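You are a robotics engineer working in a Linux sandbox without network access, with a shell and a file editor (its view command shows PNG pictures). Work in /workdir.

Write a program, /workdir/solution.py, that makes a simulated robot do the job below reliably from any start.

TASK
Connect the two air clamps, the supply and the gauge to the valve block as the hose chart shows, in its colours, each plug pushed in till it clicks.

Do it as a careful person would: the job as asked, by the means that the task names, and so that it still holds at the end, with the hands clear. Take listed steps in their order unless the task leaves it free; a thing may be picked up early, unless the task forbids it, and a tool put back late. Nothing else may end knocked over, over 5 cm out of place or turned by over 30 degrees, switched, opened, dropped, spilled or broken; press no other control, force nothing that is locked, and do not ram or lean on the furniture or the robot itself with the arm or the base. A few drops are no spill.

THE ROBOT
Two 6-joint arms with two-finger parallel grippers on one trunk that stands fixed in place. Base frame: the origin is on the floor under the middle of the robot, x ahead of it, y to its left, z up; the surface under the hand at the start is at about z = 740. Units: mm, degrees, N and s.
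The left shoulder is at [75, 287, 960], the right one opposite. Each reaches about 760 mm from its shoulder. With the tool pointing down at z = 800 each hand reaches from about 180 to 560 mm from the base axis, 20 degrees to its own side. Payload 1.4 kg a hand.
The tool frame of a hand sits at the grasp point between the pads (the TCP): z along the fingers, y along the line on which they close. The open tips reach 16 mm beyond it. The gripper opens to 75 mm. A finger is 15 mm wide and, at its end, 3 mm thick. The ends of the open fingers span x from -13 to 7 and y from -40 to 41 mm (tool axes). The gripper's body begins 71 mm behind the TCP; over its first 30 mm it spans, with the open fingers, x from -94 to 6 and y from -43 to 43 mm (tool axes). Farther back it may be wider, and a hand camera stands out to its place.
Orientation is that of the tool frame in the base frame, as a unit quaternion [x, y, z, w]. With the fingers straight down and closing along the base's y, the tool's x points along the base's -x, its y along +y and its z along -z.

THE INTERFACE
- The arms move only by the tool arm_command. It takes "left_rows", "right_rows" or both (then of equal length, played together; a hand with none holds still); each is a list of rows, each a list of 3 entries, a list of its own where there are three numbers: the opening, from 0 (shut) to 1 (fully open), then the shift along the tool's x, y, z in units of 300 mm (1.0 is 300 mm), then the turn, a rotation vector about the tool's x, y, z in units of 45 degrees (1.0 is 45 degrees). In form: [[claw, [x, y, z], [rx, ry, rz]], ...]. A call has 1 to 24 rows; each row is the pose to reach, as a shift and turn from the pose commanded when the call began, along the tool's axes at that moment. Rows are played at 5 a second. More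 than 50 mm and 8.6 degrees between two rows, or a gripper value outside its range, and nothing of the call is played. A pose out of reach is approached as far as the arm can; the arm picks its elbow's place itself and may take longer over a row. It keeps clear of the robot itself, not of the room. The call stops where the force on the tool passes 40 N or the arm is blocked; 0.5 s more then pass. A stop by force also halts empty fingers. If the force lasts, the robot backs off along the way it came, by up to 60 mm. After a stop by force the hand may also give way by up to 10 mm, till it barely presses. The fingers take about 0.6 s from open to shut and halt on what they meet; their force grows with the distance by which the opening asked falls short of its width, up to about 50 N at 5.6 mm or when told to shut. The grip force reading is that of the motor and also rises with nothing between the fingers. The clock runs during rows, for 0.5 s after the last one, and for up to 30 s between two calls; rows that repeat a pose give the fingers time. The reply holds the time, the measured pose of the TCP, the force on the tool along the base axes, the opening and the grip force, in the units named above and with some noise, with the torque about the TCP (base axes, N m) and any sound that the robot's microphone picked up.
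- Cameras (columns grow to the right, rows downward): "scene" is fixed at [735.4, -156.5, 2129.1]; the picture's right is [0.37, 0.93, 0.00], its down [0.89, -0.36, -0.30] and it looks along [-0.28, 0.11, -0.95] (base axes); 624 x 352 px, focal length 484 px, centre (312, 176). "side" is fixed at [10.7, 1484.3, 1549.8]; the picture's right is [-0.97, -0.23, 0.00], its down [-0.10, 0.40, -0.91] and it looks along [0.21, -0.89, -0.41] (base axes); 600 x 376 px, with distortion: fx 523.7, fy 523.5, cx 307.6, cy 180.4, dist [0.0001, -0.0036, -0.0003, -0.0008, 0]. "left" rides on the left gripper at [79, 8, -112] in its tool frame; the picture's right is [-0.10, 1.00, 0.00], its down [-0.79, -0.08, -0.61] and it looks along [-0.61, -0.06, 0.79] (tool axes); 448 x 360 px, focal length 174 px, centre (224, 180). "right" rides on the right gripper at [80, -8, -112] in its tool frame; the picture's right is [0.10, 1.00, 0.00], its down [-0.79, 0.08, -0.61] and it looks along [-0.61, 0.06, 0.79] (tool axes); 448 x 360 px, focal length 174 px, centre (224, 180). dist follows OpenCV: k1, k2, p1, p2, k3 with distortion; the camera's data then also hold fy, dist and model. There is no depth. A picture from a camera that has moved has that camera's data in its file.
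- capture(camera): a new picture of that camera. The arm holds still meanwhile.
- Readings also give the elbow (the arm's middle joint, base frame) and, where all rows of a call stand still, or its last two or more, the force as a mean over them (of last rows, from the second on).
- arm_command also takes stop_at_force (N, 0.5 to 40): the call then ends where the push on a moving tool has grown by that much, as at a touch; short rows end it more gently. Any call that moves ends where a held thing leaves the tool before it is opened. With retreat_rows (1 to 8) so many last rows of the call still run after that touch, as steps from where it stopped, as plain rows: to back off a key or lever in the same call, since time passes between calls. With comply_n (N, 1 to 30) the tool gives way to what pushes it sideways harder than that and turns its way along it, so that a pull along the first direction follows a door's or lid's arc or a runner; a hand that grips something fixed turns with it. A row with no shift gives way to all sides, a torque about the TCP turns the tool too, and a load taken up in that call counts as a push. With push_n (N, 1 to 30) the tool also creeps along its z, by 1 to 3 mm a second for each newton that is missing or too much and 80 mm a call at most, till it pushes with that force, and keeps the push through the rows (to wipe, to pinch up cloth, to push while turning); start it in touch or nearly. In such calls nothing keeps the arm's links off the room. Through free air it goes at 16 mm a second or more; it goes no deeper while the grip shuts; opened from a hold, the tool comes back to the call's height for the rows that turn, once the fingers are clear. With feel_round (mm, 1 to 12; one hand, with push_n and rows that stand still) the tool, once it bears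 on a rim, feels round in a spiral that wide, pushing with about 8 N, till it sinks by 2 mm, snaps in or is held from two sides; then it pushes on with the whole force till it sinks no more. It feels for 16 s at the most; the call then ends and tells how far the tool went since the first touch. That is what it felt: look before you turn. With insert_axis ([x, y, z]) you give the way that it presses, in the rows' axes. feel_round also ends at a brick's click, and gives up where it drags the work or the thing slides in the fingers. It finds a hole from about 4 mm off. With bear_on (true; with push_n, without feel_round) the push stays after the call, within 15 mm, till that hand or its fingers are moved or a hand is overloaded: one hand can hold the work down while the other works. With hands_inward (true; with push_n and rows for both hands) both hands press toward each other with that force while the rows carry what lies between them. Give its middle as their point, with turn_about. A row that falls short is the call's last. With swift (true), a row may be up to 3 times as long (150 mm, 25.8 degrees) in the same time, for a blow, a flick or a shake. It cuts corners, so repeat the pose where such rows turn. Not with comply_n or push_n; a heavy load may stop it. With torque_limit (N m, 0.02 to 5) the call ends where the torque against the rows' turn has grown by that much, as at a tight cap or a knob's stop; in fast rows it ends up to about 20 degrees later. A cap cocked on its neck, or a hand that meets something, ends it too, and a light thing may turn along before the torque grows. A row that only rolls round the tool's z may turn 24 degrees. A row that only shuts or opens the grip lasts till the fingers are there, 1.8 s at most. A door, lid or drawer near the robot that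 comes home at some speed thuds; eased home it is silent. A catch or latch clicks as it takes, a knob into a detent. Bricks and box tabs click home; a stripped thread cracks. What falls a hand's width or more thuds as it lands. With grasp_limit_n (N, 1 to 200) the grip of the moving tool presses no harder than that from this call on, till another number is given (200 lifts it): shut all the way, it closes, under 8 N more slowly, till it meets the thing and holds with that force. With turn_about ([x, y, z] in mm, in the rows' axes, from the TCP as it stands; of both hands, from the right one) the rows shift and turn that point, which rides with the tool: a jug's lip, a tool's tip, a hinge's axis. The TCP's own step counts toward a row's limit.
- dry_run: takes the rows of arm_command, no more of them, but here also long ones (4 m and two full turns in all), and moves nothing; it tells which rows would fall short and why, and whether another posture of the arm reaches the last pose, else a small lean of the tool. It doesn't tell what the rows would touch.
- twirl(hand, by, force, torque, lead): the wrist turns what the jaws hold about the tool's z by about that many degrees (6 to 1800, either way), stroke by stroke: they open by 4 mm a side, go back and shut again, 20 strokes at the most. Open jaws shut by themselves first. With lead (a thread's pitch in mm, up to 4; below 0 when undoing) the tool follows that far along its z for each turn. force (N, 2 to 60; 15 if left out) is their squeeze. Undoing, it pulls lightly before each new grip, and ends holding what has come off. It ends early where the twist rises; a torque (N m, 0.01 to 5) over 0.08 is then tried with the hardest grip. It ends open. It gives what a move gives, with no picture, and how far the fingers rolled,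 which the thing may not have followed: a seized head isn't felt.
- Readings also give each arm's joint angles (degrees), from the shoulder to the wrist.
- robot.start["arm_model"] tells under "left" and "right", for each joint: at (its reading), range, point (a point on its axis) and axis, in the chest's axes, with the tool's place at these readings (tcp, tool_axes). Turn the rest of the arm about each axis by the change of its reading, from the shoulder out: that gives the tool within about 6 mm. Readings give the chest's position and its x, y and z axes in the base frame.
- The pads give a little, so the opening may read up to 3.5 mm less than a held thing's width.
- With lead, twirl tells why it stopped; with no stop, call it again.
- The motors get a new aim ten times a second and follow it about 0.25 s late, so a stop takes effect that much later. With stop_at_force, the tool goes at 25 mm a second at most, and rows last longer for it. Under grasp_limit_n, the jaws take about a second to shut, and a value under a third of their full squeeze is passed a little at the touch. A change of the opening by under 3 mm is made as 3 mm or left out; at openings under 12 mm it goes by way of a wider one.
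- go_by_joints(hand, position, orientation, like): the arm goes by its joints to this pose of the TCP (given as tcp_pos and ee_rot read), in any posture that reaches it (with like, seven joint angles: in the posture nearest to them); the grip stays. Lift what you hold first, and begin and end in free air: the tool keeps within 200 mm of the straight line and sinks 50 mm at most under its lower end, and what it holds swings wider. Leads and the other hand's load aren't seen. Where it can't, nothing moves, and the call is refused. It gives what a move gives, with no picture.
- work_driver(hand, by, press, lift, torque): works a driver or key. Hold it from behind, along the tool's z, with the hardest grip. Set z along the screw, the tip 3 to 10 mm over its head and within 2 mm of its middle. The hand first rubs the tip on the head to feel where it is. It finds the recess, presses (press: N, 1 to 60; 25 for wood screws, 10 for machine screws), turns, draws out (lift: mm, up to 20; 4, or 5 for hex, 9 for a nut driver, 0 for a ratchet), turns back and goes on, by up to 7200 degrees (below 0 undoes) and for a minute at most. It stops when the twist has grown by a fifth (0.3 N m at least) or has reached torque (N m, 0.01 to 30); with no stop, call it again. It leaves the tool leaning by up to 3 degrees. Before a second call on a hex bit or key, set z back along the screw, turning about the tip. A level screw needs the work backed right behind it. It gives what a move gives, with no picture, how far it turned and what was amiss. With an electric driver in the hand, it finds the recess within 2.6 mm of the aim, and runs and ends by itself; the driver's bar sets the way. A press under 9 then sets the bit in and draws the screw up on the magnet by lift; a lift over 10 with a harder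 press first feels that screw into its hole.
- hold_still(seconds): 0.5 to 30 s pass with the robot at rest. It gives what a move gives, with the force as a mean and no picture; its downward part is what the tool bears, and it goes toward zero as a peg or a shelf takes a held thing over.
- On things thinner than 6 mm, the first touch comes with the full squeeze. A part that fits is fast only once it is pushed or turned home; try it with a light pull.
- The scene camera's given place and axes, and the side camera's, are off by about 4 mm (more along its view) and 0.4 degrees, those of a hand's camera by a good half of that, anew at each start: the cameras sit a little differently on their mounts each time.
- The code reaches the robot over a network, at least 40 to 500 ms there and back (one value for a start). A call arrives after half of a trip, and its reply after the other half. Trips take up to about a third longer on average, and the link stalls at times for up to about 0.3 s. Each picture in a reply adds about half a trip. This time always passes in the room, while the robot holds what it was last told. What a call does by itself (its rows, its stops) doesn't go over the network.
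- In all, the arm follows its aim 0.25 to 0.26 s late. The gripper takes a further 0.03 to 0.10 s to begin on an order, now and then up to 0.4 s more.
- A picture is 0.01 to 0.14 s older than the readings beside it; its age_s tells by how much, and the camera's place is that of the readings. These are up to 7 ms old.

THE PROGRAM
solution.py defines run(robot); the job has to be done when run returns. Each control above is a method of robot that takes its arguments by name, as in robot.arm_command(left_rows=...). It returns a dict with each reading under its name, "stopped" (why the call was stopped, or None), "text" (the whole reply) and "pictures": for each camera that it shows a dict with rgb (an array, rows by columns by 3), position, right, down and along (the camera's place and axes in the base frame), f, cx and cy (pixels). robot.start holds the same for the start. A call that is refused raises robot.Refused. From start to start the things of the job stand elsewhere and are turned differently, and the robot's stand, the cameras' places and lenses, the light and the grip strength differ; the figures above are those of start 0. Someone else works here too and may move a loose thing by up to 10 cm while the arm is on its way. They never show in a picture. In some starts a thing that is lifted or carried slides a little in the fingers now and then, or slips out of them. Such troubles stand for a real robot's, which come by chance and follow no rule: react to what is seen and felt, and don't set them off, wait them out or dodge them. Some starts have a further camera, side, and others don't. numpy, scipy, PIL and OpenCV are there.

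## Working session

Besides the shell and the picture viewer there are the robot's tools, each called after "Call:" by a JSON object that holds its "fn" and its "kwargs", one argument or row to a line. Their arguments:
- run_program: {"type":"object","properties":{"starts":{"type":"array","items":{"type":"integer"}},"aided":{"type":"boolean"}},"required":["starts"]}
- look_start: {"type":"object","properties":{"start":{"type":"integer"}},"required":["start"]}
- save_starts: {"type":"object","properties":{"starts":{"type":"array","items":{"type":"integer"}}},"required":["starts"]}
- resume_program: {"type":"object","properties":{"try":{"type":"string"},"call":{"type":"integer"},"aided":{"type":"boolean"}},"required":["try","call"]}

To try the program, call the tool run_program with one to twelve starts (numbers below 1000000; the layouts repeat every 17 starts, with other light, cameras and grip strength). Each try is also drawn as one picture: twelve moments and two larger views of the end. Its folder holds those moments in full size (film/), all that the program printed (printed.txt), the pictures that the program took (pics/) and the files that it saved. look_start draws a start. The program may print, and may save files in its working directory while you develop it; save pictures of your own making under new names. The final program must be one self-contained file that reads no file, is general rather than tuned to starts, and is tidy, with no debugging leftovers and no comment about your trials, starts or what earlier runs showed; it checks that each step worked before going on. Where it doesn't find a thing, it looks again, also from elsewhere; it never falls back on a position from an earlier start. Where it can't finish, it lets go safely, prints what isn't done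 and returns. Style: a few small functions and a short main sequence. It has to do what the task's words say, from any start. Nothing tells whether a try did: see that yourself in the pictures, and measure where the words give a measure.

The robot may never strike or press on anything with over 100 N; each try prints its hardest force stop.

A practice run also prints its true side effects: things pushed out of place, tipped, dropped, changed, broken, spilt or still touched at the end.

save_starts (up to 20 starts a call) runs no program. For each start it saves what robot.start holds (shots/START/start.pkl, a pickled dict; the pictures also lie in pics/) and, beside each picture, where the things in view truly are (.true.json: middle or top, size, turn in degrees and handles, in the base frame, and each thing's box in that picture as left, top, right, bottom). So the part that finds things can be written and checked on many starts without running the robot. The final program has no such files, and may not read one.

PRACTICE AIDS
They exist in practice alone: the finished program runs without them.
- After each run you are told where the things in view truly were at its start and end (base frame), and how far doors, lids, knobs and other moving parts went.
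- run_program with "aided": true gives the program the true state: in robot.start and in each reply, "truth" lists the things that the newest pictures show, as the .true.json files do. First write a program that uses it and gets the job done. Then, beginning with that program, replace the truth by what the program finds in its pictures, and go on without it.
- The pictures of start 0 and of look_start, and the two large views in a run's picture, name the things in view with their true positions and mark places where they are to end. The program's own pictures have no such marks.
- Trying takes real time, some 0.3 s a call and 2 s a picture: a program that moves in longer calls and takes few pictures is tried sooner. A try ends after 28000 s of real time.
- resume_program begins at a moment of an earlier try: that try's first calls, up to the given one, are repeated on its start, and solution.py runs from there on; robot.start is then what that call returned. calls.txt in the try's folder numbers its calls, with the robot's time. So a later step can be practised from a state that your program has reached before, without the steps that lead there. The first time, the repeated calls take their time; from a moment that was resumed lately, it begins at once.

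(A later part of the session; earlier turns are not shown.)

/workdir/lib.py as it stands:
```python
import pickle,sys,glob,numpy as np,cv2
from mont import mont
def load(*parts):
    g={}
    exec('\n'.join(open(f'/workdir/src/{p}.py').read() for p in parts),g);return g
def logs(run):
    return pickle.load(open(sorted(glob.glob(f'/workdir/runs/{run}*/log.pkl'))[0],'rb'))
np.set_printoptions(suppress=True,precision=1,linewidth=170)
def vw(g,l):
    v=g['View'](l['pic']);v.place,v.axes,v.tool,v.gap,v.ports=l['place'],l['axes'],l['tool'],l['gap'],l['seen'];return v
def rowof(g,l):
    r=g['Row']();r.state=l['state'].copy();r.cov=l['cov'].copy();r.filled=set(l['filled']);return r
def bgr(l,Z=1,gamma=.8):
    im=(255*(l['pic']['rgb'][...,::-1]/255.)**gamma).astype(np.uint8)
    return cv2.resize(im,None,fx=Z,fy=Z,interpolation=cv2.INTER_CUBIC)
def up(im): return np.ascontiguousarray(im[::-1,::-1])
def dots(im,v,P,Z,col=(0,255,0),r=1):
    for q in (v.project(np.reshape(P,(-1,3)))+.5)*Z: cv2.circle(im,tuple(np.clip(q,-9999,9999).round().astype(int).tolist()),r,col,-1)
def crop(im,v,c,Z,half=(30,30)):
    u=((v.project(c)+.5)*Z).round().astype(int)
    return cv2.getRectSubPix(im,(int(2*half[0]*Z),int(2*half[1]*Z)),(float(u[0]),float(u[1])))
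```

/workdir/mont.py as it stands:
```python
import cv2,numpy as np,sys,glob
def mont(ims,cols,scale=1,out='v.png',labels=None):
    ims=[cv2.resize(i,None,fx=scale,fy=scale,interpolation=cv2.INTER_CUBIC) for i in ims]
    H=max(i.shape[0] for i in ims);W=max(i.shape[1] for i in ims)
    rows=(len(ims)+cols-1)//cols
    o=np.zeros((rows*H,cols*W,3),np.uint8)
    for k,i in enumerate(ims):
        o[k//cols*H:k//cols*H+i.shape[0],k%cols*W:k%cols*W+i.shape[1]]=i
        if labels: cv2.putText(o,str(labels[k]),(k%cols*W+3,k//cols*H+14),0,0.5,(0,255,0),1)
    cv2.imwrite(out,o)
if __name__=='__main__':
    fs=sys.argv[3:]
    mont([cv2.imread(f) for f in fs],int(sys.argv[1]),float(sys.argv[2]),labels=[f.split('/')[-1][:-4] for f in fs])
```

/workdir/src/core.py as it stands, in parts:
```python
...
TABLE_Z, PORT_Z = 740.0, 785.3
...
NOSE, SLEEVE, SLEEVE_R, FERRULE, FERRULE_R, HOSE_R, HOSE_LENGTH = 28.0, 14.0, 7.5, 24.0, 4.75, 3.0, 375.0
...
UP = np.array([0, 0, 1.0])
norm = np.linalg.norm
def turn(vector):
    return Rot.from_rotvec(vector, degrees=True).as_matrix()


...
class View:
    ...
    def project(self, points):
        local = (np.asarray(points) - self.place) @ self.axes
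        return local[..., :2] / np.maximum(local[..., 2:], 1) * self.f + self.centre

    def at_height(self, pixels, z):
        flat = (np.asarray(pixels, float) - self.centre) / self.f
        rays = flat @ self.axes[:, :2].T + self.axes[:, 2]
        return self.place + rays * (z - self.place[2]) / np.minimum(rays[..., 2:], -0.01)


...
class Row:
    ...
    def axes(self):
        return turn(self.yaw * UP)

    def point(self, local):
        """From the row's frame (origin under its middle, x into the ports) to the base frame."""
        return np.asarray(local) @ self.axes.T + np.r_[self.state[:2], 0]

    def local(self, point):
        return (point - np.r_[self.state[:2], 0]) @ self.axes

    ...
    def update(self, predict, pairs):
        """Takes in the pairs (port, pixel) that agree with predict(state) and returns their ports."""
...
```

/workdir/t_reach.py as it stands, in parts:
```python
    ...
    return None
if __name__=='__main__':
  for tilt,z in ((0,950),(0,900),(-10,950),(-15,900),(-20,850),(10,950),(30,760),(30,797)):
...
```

View /workdir/v.png

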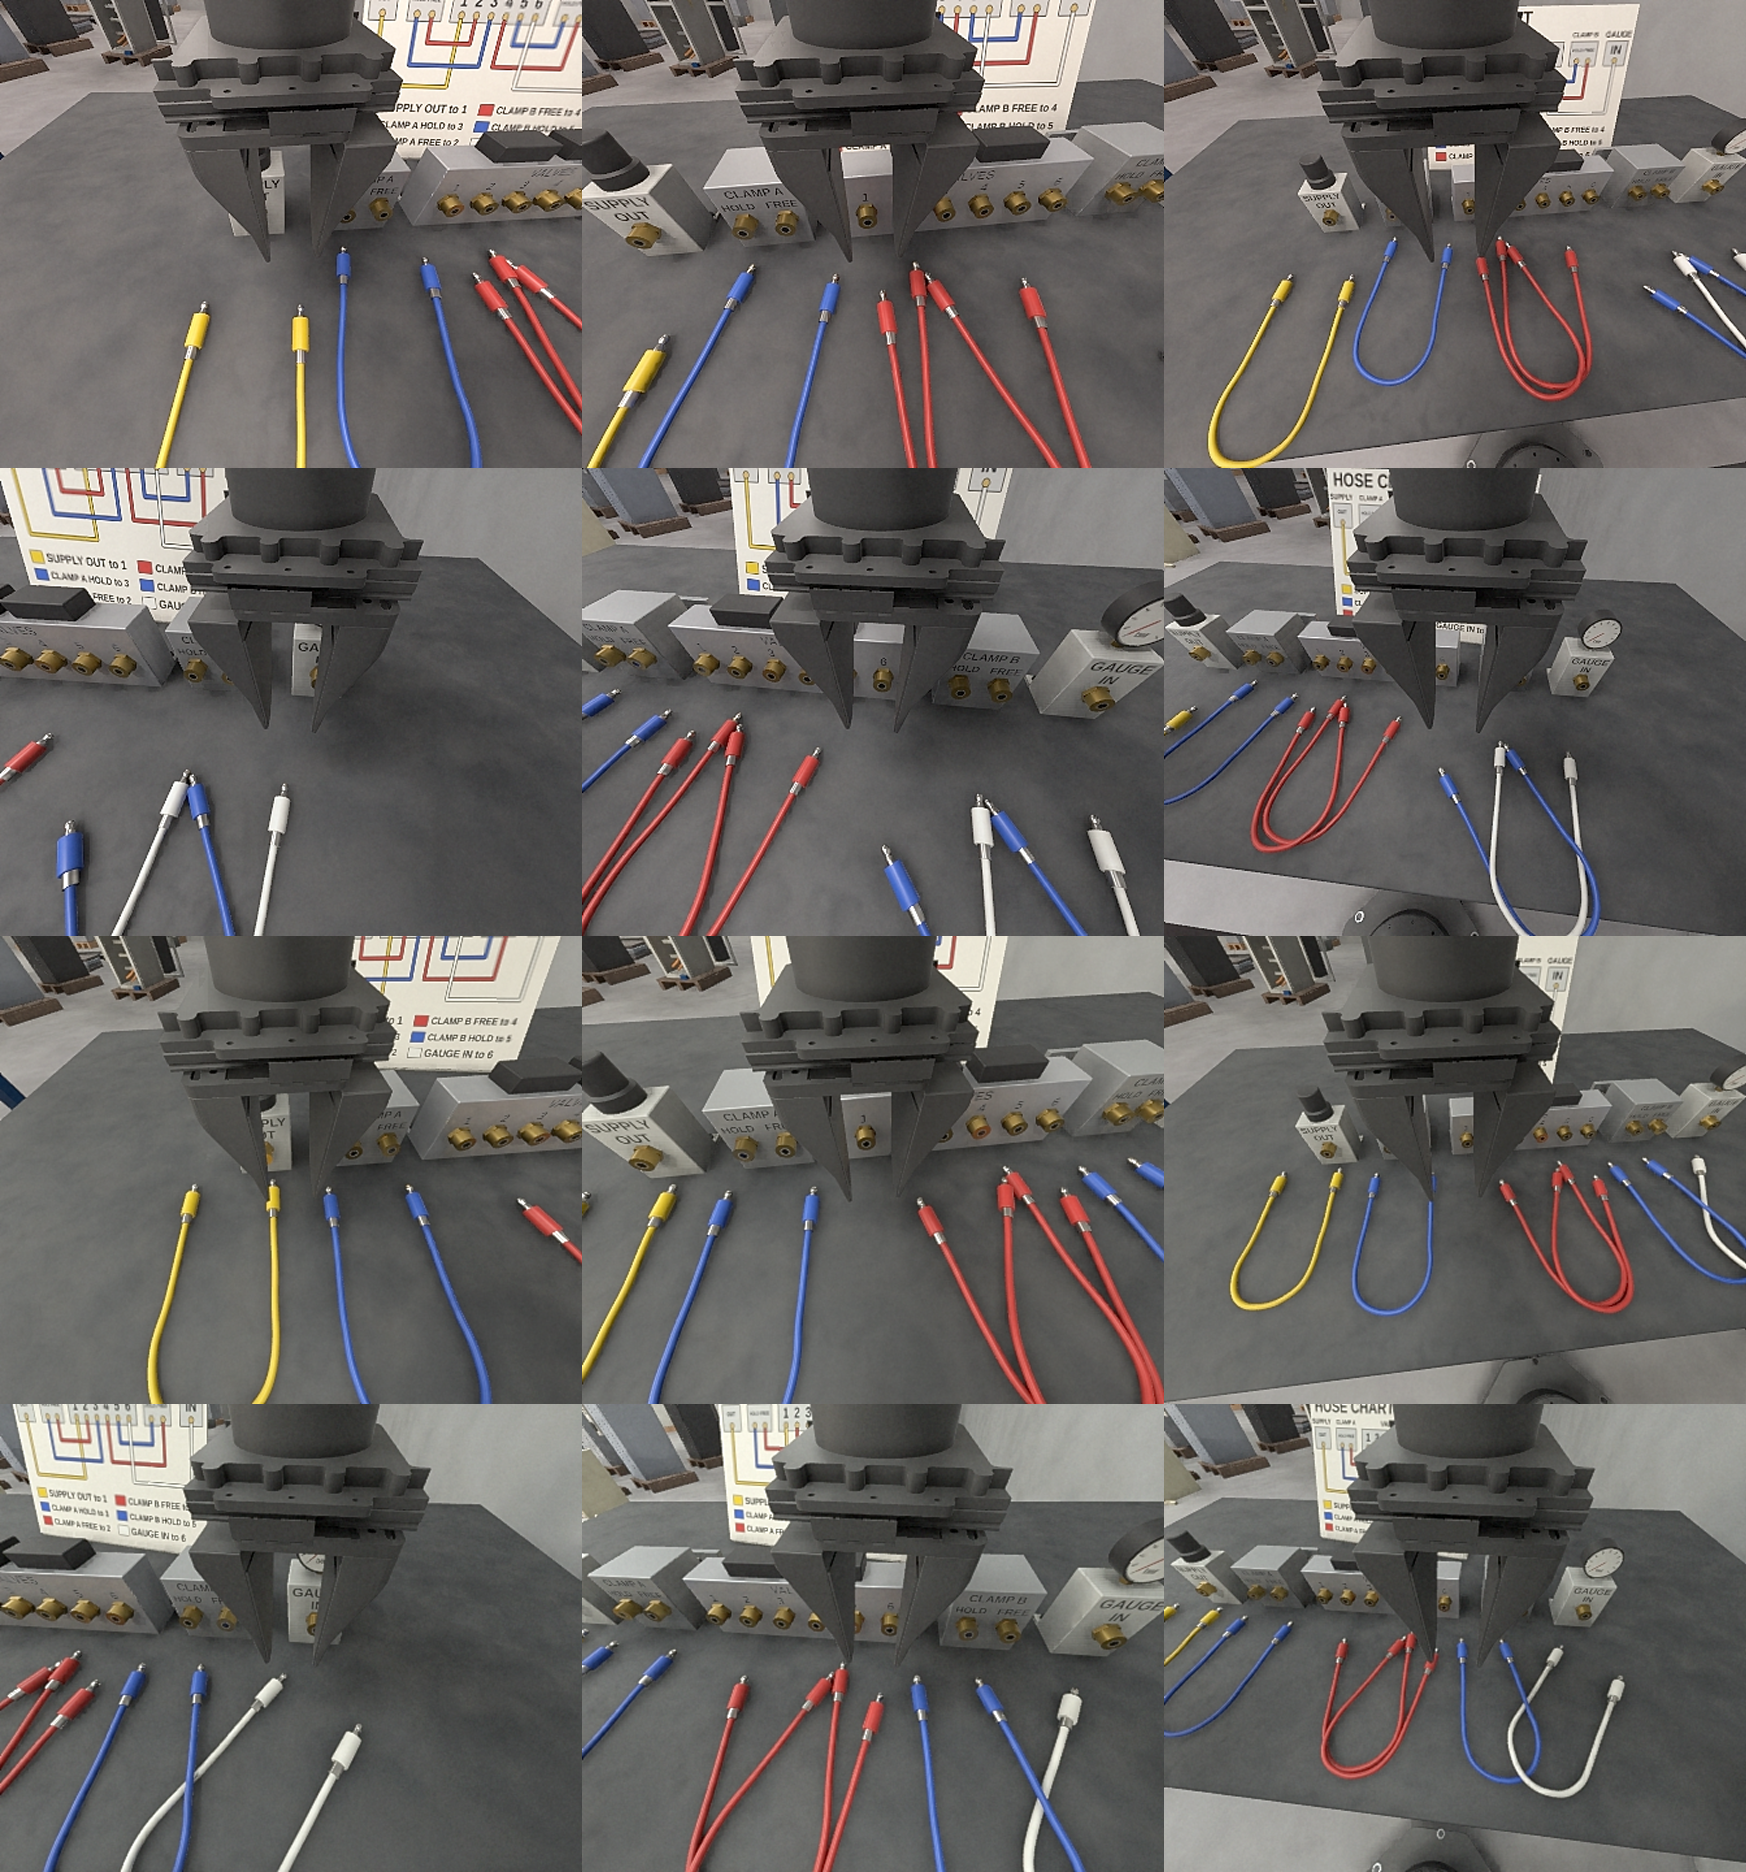

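```bash
cd /workdir; cat > src/plug.py <<'E'


@dataclass(eq=False)
class Plug:
    """A plug's colour, the middle of its sleeve, and its axes (x towards the nose)."""

    colour: str
    centre: np.ndarray
    axes: np.ndarray
    score: float = 1.0
    port: int = None

    def at(self, along, aside=0.0, up=0.0):
        return self.centre + np.stack(np.broadcast_arrays(along, aside, up), -1) @ self.axes.T

    @property
    def yaw(self):
        return np.degrees(np.arctan2(self.axes[1, 0], self.axes[0, 0]))


def sample(image, pixels):
    return ndi.map_coordinates(image, np.moveaxis(pixels[..., ::-1], -1, 0), order=1)


def tint(view, colour):
    """How strongly each pixel shows a hose colour."""
    r, g, b = view.rgb.transpose(2, 0, 1)
    if colour == "white":
        size = int(28 * view.f / max(view.place[2] - TABLE_Z, 120))
        return ndi.white_tophat(view.rgb.min(2), size)
    return {"red": r - np.maximum(g, b), "blue": b - (r + g) / 2, "yellow": np.minimum(r, g) - b}[colour]


def cover(view, colour):
    """The share of each pixel that a hose or sleeve of this colour covers."""
    image = cv2.GaussianBlur(tint(view, colour), (0, 0), 0.6)
    floor = 0.55 * np.median(view.rgb[:150]) * (2 if colour in ("white", "yellow") else 1)
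    return np.clip(image / np.maximum(0.8 * ndi.maximum_filter(image, 7), floor), 0, 1)


def in_sight(view, points):
    """Which points are in the picture and not behind the fingers."""
    (tcp, R), pixels = view.tool, view.project(points)
    eye, ends = (view.place - tcp) @ R, (points - tcp) @ R
    _, y, z = np.moveaxis(eye + (ends - eye) * (eye[0] / np.maximum(eye[0] - ends[..., :1], 1)), -1, 0)
    aside = abs(y) - view.gap / 2
    covered = (z < -45) | (z < 18) & (aside > -2) & (aside < 4 + 0.5 * (16 - z))
    return ~covered & (abs(pixels - view.centre) < view.centre - 1).all(-1)


def grid(*axes):
    return np.stack(np.meshgrid(*axes, indexing="ij"), -1).reshape(-1, len(axes))


def find_plugs(view, colour, spots):
    """Plugs lying at any of the spots: a thick sleeve, then a steel ferrule, then the hose."""
    image, steel = cover(view, colour), colour != "white"
    disc = grid([-3, 3], [-3, 3], [2])
    spots = spots[sample(image, view.project(spots[:, None] + disc)).min(1) > 0.55]
    yaws = np.arange(-180, 180, 7.5)
    along = turn(np.outer(yaws, UP))[:, :, 0]
    aside = np.cross(along, (view.place - spots)[:, None])
    aside /= norm(aside, axis=2, keepdims=True)
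    frames = np.stack([along + 0 * aside, aside, np.cross(aside, along)], 2)

    def seen(*axes):
        return sample(image, view.project(spots[:, None, None] + grid(*axes) @ frames)).mean(2)

    scores = (seen([-11, -6, 0, 6, 11], [-5, 0, 5], [6]) ** 2 * np.minimum(1, 0.2 + seen([-30, -36, -42], [0], [3]))
              * (1 - 0.6 * seen([-9, 0, 9], [-11, 11], [0])) * (1 - 0.6 * seen([-22, -28], [-7.5, 7.5], [0]))
              * (1 - 0.7 * seen([24, 34], [-6, 6], [2])) * (1 - 0.5 * seen([38], [0], [2]))
              * (1 - steel * seen([-21, -18], [-2, 2], [4.5])))
    plugs = []
    for k in np.argsort(-scores.max(1)):
        if scores[k].max() > 0.3 and all(norm(spots[k] - plug.centre) > 13 for plug in plugs):
            plugs.append(Plug(colour, spots[k], turn(yaws[scores[k].argmax()] * UP), scores[k].max()))
    return plugs


def outline(eye, collar):
    """Points, tangents and inner points of the coloured outline, in the plug's own axes."""
    x = np.array([1.0, 0, 0])
    angles = np.arange(28) * np.pi / 14
    ring = np.c_[0 * angles, np.cos(angles), np.sin(angles)]
    parts = []
    for end in (-1, 1):
        points = end * SLEEVE * x + SLEEVE_R * ring
        facing = ((eye - points) * ring).sum(1) > 0
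        keep = facing != (end * eye[0] > SLEEVE)
        parts.append((points[keep], np.cross(x, ring)[keep], 0 * points[keep]))
    middle, reach = np.arctan2(eye[2], eye[1]), np.hypot(eye[1], eye[2])
    for radius, places in ((SLEEVE_R, np.linspace(-12, 12, 9)), (HOSE_R, np.linspace(-40, -31, 4))):
        for sign in (-1, 1):
            angle = middle + sign * np.arccos(min(1, radius / reach))
            inner = np.outer(places, x)
            parts.append((inner + radius * np.array([0, np.cos(angle), np.sin(angle)]), 0 * inner + x, inner))
    points, tangents, inner = map(np.concatenate, zip(*parts))
    rays = points[:, None] + np.linspace(0.01, 0.4, 40)[:, None] * (eye - points)[:, None]
    along, off = rays[..., 0], norm(rays[..., 1:], axis=2)
    hidden = ((along < -SLEEVE) & (along > -FERRULE - 10) & (off < FERRULE_R + 0.5)).any(1) & (points[:, 0] > -FERRULE)
    parts = [(points[~hidden], tangents[~hidden], inner[~hidden])]
    if collar and eye[0] < -3 * FERRULE:
        near = ring[ring @ eye > 0.6 * reach]
        parts.append((FERRULE_R * near - SLEEVE * x, np.cross(x, near), SLEEVE_R * near - SLEEVE * x))
    return tuple(map(np.concatenate, zip(*parts)))


def fit_plug(view, guess, sigma, spans=(5, 3, 2, 1.5)):
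    """Refines a plug on its outline (sigma: along, aside, up, pitch, yaw); the score is the share of it seen."""
    image, step = cv2.GaussianBlur(tint(view, guess.colour), (0, 0), 0.5), np.zeros(5)

    def posed(step):
        return guess.centre + guess.axes @ step[:3], guess.axes @ turn([0, step[3], step[4]])

    for span in spans:
        c, A = posed(step)
        points, tangents, inner = outline((view.place - c) @ A, guess.colour != "white")
        pixels, ahead, inside = (view.project(c + q @ A.T) for q in (points, points + tangents, inner))
        normals = (ahead - pixels)[:, ::-1] * [1, -1]
        normals *= (np.sign(((inside - pixels) * normals).sum(1)) / (norm(normals, axis=1) + 1e-9))[:, None]
        offsets = np.arange(-span, span + 0.05, 0.1)
        line = pixels[:, None] + offsets[:, None] * normals[:, None]
        rise = sample(image, line + 0.7 * normals[:, None]) - sample(image, line - 0.7 * normals[:, None])
        best = (rise * np.exp(-0.4 * (offsets / span) ** 2)).argmax(1)
        edges, strength = line[np.arange(len(line)), best], rise.max(1)
        weight = np.clip(strength / (0.5 * np.percentile(strength, 70) + 5), 0, 1)

        def misses(step):
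            c, A = posed(step)
            return ((view.project(c + points @ A.T) - edges) * normals).sum(1)

        def residual(step):
            miss = misses(step) / (0.25 * span)
            return np.r_[step / sigma, weight * np.sign(miss) * np.sqrt(np.log1p(miss ** 2))]

        step = least_squares(residual, step, method="lm").x
    return Plug(guess.colour, *posed(step), np.mean((abs(misses(step)) < 0.7) & (weight > 0.5)))


def trace_half(view, image, plug, steps=31, beam=300):
    """The likeliest ways from a plug to the middle of its hose: ends on the table plane, headings and costs."""
    starts, bends = grid(np.arange(-4, 4.1, 1), np.arange(-12, 12.1, 4)), np.arange(-20, 20.1, 4)
    points, yaws = plug.at(-FERRULE, starts[:, 0]), plug.yaw + 180 + starts[:, 1]
    costs, last = ((starts / [4, 12]) ** 2).sum(1), np.zeros(len(starts))
    stride, rise = HOSE_LENGTH / 2 / steps, points[0, 2] - TABLE_Z - HOSE_R
    for k in range(1, steps + 1):
        old, new = np.divmod(np.arange(len(points) * len(bends)), len(bends))
        costs = costs[old] + (bends[new] / 30) ** 2 + ((bends[new] - last[old]) / 16) ** 2
        yaws, last = yaws[old] + bends[new], bends[new]
        points = points[old] + stride * np.c_[np.cos(np.radians(yaws)), np.sin(np.radians(yaws)), 0 * yaws]
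        points[:, 2] = TABLE_Z + HOSE_R + rise * np.exp(-(k * stride / 165) ** 2)
        costs += np.where(in_sight(view, points), 1 - sample(image, view.project(points)), 0.4)
        order = np.argsort(costs)
        cells = np.round(np.c_[points[order, :2] / 2, yaws[order] / 8]) @ [1e6, 1e3, 1]
        keep = order[np.sort(np.unique(cells, return_index=True)[1])[:beam]]
        points, yaws, last, costs = points[keep], yaws[keep], last[keep], costs[keep]
    return view.at_height(view.project(points), TABLE_Z + HOSE_R), np.radians(yaws), costs


def link_costs(view, plugs):
    """For each two plugs of one colour, how badly a hose of the known length between them fits the picture."""
    image = cover(view, plugs[0].colour)
    halves, links = [trace_half(view, image, plug) for plug in plugs], np.zeros((len(plugs), len(plugs)))
    for i, j in itertools.combinations(range(len(plugs)), 2):
        (p, a, cost_p), (q, b, cost_q) = halves[i], halves[j]
        gap = ((q[:, 0] + 1j * q[:, 1]) - (p[:, 0] + 1j * p[:, 1])[:, None]) * np.exp(-1j * a)[:, None]
        misfit = (gap.real / 7) ** 2 + (gap.imag / 4) ** 2 + (1 + np.cos(b - a[:, None])) / 0.04
        links[i, j] = links[j, i] = min(40, (cost_p[:, None] + cost_q + misfit).min())
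    return links
E
cat > t_det.py <<'E'
from lib import *
import time
g=load('core','plug');globals().update(g)
def detect(views,row):
    spots=row.point(grid(np.arange(-300,12,2.5),np.arange(-600,600,2.5),[TABLE_Z+SLEEVE_R]))
    out=[]
    for v in views:
        sp=spots[in_sight(v,spots)]
        for c in ('red','blue','yellow','white'):
            for p in find_plugs(v,c,sp):
                q=fit_plug(v,p,np.array([4,4,2,4,8]),(3,2,1.5));q.s0=p.score;q.view=v;q.d=norm(v.place-q.centre);out.append(q)
    return out
if __name__=='__main__':
  ims=[]
  for r in sys.argv[1:]:
    L=[l for l in logs(r) if l['tag']=='survey'];row=rowof(g,L[-1]);V=[vw(g,l) for l in L]
    t=time.time();P=detect(V,row);print(r,'time',time.time()-t)
    M=[]
    for p in sorted(P,key=lambda p:-p.score*p.s0/p.d):
        m=[x for x in M if norm(x[0].centre-p.centre)<12 and x[0].colour==p.colour]
        if m: m[0].append(p)
        else: M.append([p])
    for m in sorted(M,key=lambda m:-m[0].centre[1]):
        print(m[0].colour.ljust(6),row.local(m[0].centre),round(m[0].yaw),' | '.join(f'{V.index(p.view)} {p.s0:.2f} {p.score:.2f} {norm(p.centre-m[0].centre):.0f}' for p in m))
    for c in ('red','blue'):
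        pl=[m[0] for m in sorted(M,key=lambda m:-m[0].centre[1]) if m[0].colour==c]
        t=time.time();print(c,*[link_costs(V[k],pl)[np.triu_indices(len(pl),1)] for k in (2,5)],round(time.time()-t,1))
E
python3 t_det.py 025_start0 025_start1 025_start3 025_start6
```

```text
025_start0 time 1.93605375289917
yellow [-142.7  404.2  744.3] 34 0 0.87 1.00 0 | 2 0.68 0.98 3
red    [-109.5  334.5  746.8] 43 0 0.38 1.00 0
yellow [-109.   334.3  743.5] 43 0 0.87 1.00 0 | 1 0.70 0.95 5 | 2 0.58 0.93 4 | 5 0.43 0.88 6
blue   [-81.4 246.8 745.3] -3 0 0.84 0.96 0 | 1 0.72 0.98 5 | 2 0.59 0.89 3 | 5 0.52 0.89 8
blue   [-82.9 158.3 744.9] -1 1 0.84 0.96 0 | 0 0.92 0.98 5 | 4 0.67 0.94 11 | 2 0.59 0.93 2 | 5 0.57 0.91 5
red    [-117.5  127.3  746.2] 3 4 0.71 1.00 0
red    [-124.3  117.1  744.5] 5 1 0.91 1.00 0 | 0 0.91 1.00 6 | 2 0.67 0.96 2 | 5 0.52 0.93 7
red    [-110.6   32.1  745.1] 6 4 0.44 0.76 0
red    [-118.7   20.9  744.2] 6 1 0.67 0.89 0 | 2 0.55 0.84 3 | 5 0.43 0.73 8 | 0 0.38 0.74 7
blue   [-146.9   16.6  749. ] 40 4 0.90 0.96 0 | 5 0.73 0.91 5
red    [-33.9   4.4 745.9] -5 4 0.62 0.98 0
red    [-43.6  -3.6 746.8] -7 1 0.76 1.00 0 | 0 0.78 0.98 4 | 2 0.52 0.98 1 | 5 0.43 0.93 7
blue   [-156.4   -0.7  747.1] 38 1 0.98 1.00 0 | 2 0.89 1.00 3
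red    [-39.6 -93.  746.6] -6 4 0.65 1.00 0 | 3 0.65 1.00 4
red    [ -49.  -101.   745.3] -7 1 0.79 1.00 0 | 2 0.58 0.98 2
blue   [ -87.4 -156.6  746. ] 9 4 0.78 0.98 0 | 3 0.74 1.00 4 | 5 0.61 0.89 4
blue   [ -97.9 -164.5  745.3] 8 1 0.87 1.00 0 | 2 0.73 1.00 1
white  [ -49.3 -229.1  748.3] -10 4 0.93 0.94 0 | 3 0.58 0.96 3 | 5 0.71 1.00 3
white  [ -59.9 -235.6  746.8] -11 2 0.74 0.96 0 | 1 0.31 0.67 2
white  [  13.8 -318.7  747.9] 120 1 0.30 0.33 0
white  [ -77.3 -320.9  748.2] -10 3 0.81 0.98 0 | 4 0.91 0.98 2 | 5 0.81 1.00 4 | 5 0.36 1.00 5
white  [ -89.8 -328.2  747. ] -15 2 0.76 1.00 0
red [40.  40.  40.  40.  40.  40.  40.  40.  40.  16.6  8.7 40.  40.  40.  40.   7.5  3.3 40.  40.  40.  40.  40.  40.  40.  40.  40.  40.  40.  40.  40.  40.  17.1 11.
 10.4  7.2 40. ] [40.  40.  40.  40.  40.  40.  40.  40.  40.   6.   5.4 40.  40.  40.  40.   5.   7.  40.  40.  40.  40.  40.  40.  40.  40.  40.  40.  40.  40.  40.  40.  11.9 11.6
 11.  13.  40. ] 0.7
blue [ 5.7 40.  40.  40.  40.  40.  40.  40.  40.  40.  21.   9.1  5.9  2.7 40. ] [24.5 40.  40.  40.  40.  40.  40.  40.  40.  40.   4.5  3.4  3.3  8.6 40. ] 0.4
025_start1 time 1.9409136772155762
yellow [-135.1  294.6  745.8] 7 0 0.87 1.00 0 | 1 0.70 1.00 3 | 2 0.66 0.96 1
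yellow [-122.3  213.   746.3] 12 5 0.61 0.89 0
yellow [-124.3  201.6  742.6] 8 1 0.90 1.00 0 | 0 0.95 1.00 5 | 2 0.71 0.96 6
blue   [-40.8 179.2 745.7] -7 4 0.64 0.96 0 | 5 0.57 0.91 4
blue   [-48.2 167.7 746.3] -2 1 0.82 0.98 0 | 0 0.80 0.98 2
red    [-115.   119.7  745.3] 6 4 0.64 1.00 0 | 5 0.50 0.93 3
red    [-121.6  107.7  744.4] 10 1 0.87 1.00 0 | 0 0.94 1.00 4 | 2 0.64 0.98 3
blue   [-205.    89.1  747. ] -52 5 0.30 0.39 0
blue   [-46.8  81.6 745.2] -2 4 0.66 0.95 0 | 5 0.49 0.91 4
blue   [-55.3  70.5 746.4] -4 1 0.72 0.93 0 | 0 0.84 0.98 3
red    [-132.7   56.5  745.5] 10 4 0.63 1.00 0 | 5 0.50 0.95 3
red    [-140.4   46.3  746.5] 11 1 0.89 1.00 0 | 2 0.70 0.96 1 | 0 0.51 0.50 8 | 0 0.43 0.33 10
red    [-105.5   20.8  744.5] 8 4 0.68 1.00 0 | 5 0.48 0.95 4
red    [-113.5    9.2  745.2] 7 1 0.89 1.00 0 | 2 0.68 0.96 2 | 0 0.52 0.38 9
red    [-116.6  -38.8  744.7] 11 4 0.76 1.00 0 | 5 0.51 0.96 4
red    [-125.9  -48.5  746. ] 9 1 0.94 1.00 0 | 2 0.73 1.00 1
blue   [ -57.7 -148.8  748.3] -11 4 0.72 0.93 0 | 1 0.89 1.00 12 | 3 0.67 0.98 5 | 5 0.44 0.89 3
blue   [ -67.9 -157.9  747.3] -13 2 0.62 0.93 0
white  [ -59.7 -198.3  748.4] -9 4 0.85 1.00 0 | 5 0.64 1.00 2 | 3 0.54 0.83 3
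white  [ -84.5 -199.6  747.1] 152 1 0.32 0.33 0
white  [ -70.4 -208.   747.2] -12 2 0.72 1.00 0 | 1 0.60 0.89 2
blue   [ -65.2 -229.6  746.8] -5 4 0.80 1.00 0 | 3 0.76 0.98 3 | 5 0.49 0.91 4
blue   [ -76.8 -239.   747.1] -6 2 0.72 0.95 0
white  [ -82.  -291.6  748.6] -13 4 0.89 1.00 0 | 3 0.68 0.96 2 | 5 0.70 1.00 3 | 4 0.32 0.55 9
white  [ -93.4 -302.6  747.1] -16 2 0.86 0.96 0
red [40.  16.8 19.4 20.2 10.4 40.  40.  20.  26.7  9.4  3.3 40.  40.  40.  40.  40.  16.4  8.1 40.  40.   7.2  2.9 40.  40.  35.5 31.  14.3 40. ] [40.  24.1 34.7  4.   5.4 40.  40.  34.7 40.   7.2 10.3 40.  40.  40.  40.  40.   3.9  4.7 40.  40.   4.5  9.  39.3 34.  20.  21.6 15.5 39.9] 0.6
blue [40.  40.  18.4 10.8 40.  40.  40.  40.  40.  11.4  6.4 40.  40.  40.  40.  40.  40.  40.  40.  40.  40.  40.  40.  40.  40.  40.  40.  40.  40.  40.  40.  15.7  6.6
  8.5  2.5 40. ] [39.2 40.   5.   6.3 40.  40.  40.  40.  40.   6.9  9.5 40.  40.  40.  40.  40.  40.  40.  40.  40.  40.  40.  40.  40.  40.  40.  40.  40.  40.  40.  40.   2.3  7.2
  6.9 13.6 40. ] 0.6
025_start3 time 1.7836871147155762
yellow [-106.3  405.7  745.3] -7 0 0.90 1.00 0 | 2 0.66 0.98 8
yellow [-118.9  306.8  745. ] -8 0 0.95 1.00 0 | 1 0.82 0.94 10 | 2 0.69 0.95 10
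white  [-145.4  286.5  748. ] 156 5 0.40 0.34 0
blue   [-39.6 255.4 744.7] -16 1 0.74 0.98 0 | 5 0.55 1.00 2
blue   [-49.6 246.6 747.4] -15 0 0.83 0.95 0 | 2 0.51 0.93 11
blue   [-62.6 159.8 744.2] -14 1 0.87 0.98 0 | 4 0.68 0.96 4 | 2 0.61 0.91 3 | 5 0.57 0.98 2
blue   [-73.4 148.9 747.1] -15 0 0.91 1.00 0
red    [-89.1 103.9 745.2] 2 1 0.84 1.00 0 | 4 0.68 0.96 2 | 2 0.61 0.98 2 | 5 0.60 0.91 2 | 0 0.32 0.35 6
red    [-100.3   92.5  748.1] 3 0 0.92 1.00 0
red    [-58.6  65.9 745.9] -7 1 0.65 1.00 0 | 2 0.47 0.88 2 | 4 0.43 0.76 1 | 5 0.32 0.82 2
red    [-72.   45.  744.8] 18 1 0.67 0.96 0 | 0 0.72 0.95 8 | 4 0.48 1.00 4 | 2 0.48 0.95 2 | 5 0.41 0.91 4
red    [-84.8  32.8 748.7] 16 0 0.52 0.89 0 | 0 0.32 0.49 9
white  [-200.9   -8.5  747.9] -13 5 0.34 0.40 0
red    [-92.1 -39.5 744. ] -13 4 0.82 1.00 0 | 1 0.85 0.98 5 | 5 0.58 0.96 2 | 2 0.62 0.96 4
blue   [-172.  -139.2  746.2] 35 3 0.89 0.96 0 | 5 0.85 0.93 3 | 4 0.50 0.91 4 | 2 0.81 1.00 9
white  [-123.8 -213.3  746.2] -4 4 0.85 0.98 0 | 5 0.71 0.91 2 | 3 0.56 0.74 3 | 2 0.84 0.91 6
white  [-111.7 -217.2  745.6] -8 2 0.32 0.72 0
blue   [-124.8 -234.9  747.9] 30 4 0.96 1.00 0 | 3 0.87 0.98 5 | 5 0.79 1.00 3 | 2 0.70 0.89 7
white  [-129.  -310.4  746.9] -6 3 0.82 1.00 0 | 4 0.87 1.00 4 | 5 0.87 0.98 2
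red [30.2 25.8  3.1  7.2  5.4 40.   6.8 16.4 15.9  7.9  6.7  3.8 40.  40.  38.2] [34.3 25.6  4.1 10.1  4.6 33.7  9.6 21.2 14.1  5.3  6.   2.7 40.  35.8 32.5] 0.4
blue [40.   3.9  6.4 40.  40.   4.9 10.1 40.  40.  40.  40.  40.  40.  40.  40. ] [40.  14.8 16.1 40.  40.  13.7 17.9 40.  40.  40.  40.  40.  40.  40.   9.8] 0.4
025_start6 time 1.905848741531372
yellow [-26.2 429.8 745.8] 0 0 0.73 0.98 0 | 2 0.51 0.93 3
yellow [-28.  337.1 744.7] -2 1 0.71 0.96 0 | 0 0.57 0.87 5 | 2 0.54 0.89 3 | 5 0.57 0.89 5
white  [-120.1  316.8  748.4] -170 5 0.31 0.33 0
white  [-141.4  292.9  747.2] 166 5 0.35 0.43 0
blue   [-47.4 266.4 746.5] -4 0 0.81 1.00 0 | 1 0.71 0.98 4 | 2 0.52 0.91 3 | 5 0.49 1.00 10
blue   [-52.3 181.  746.3] -1 5 0.53 0.91 0
blue   [-54.6 169.1 745.9] -4 0 0.87 0.98 0 | 1 0.74 1.00 3 | 4 0.64 0.98 12
red    [-83.7  46.4 745. ] 12 1 0.86 1.00 0 | 0 0.93 0.98 3 | 4 0.64 0.95 11 | 2 0.62 0.96 3 | 5 0.54 0.95 10
red    [-69.5 -42.7 747.2] -23 1 0.51 0.89 0 | 4 0.44 0.94 10 | 5 0.38 0.86 10 | 2 0.33 0.89 2 | 3 0.35 0.42 10
red    [-51.8 -55.9 746.5] 5 4 0.62 0.98 0 | 1 0.64 0.86 11 | 3 0.57 0.95 2 | 2 0.46 0.85 9 | 5 0.37 0.91 0
red    [-87.9 -99.  746. ] -11 4 0.76 1.00 0 | 1 0.82 1.00 11 | 3 0.68 1.00 4 | 2 0.61 0.96 9
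blue   [ -63.3 -147.2  746.8] 7 4 0.81 1.00 0 | 1 0.87 1.00 11 | 3 0.71 0.98 3 | 2 0.69 0.95 9 | 5 0.52 0.91 1
blue   [ -56.1 -222.2  745.3] 17 4 0.82 1.00 0 | 3 0.73 0.93 5 | 5 0.59 0.91 2 | 2 0.69 1.00 8
white  [ -59.6 -297.6  747.4] -31 3 0.74 1.00 0 | 4 0.87 1.00 3 | 5 0.79 1.00 1 | 2 0.81 1.00 10 | 4 0.31 0.53 10
white  [-111.4 -376.6  749.4] -31 3 0.87 1.00 0 | 5 0.92 1.00 2 | 5 0.30 1.00 7
red [30.6  5.  10.9 13.6  4.8 40. ] [40.   5.1 14.8 15.6  4.9 40. ] 0.3
blue [ 5.3  4.  40.  40.  38.6 40.  40.  40.  40.  14.1] [ 8.6 11.7 40.  40.  35.4 40.  40.  40.  40.   4.9] 0.3
```

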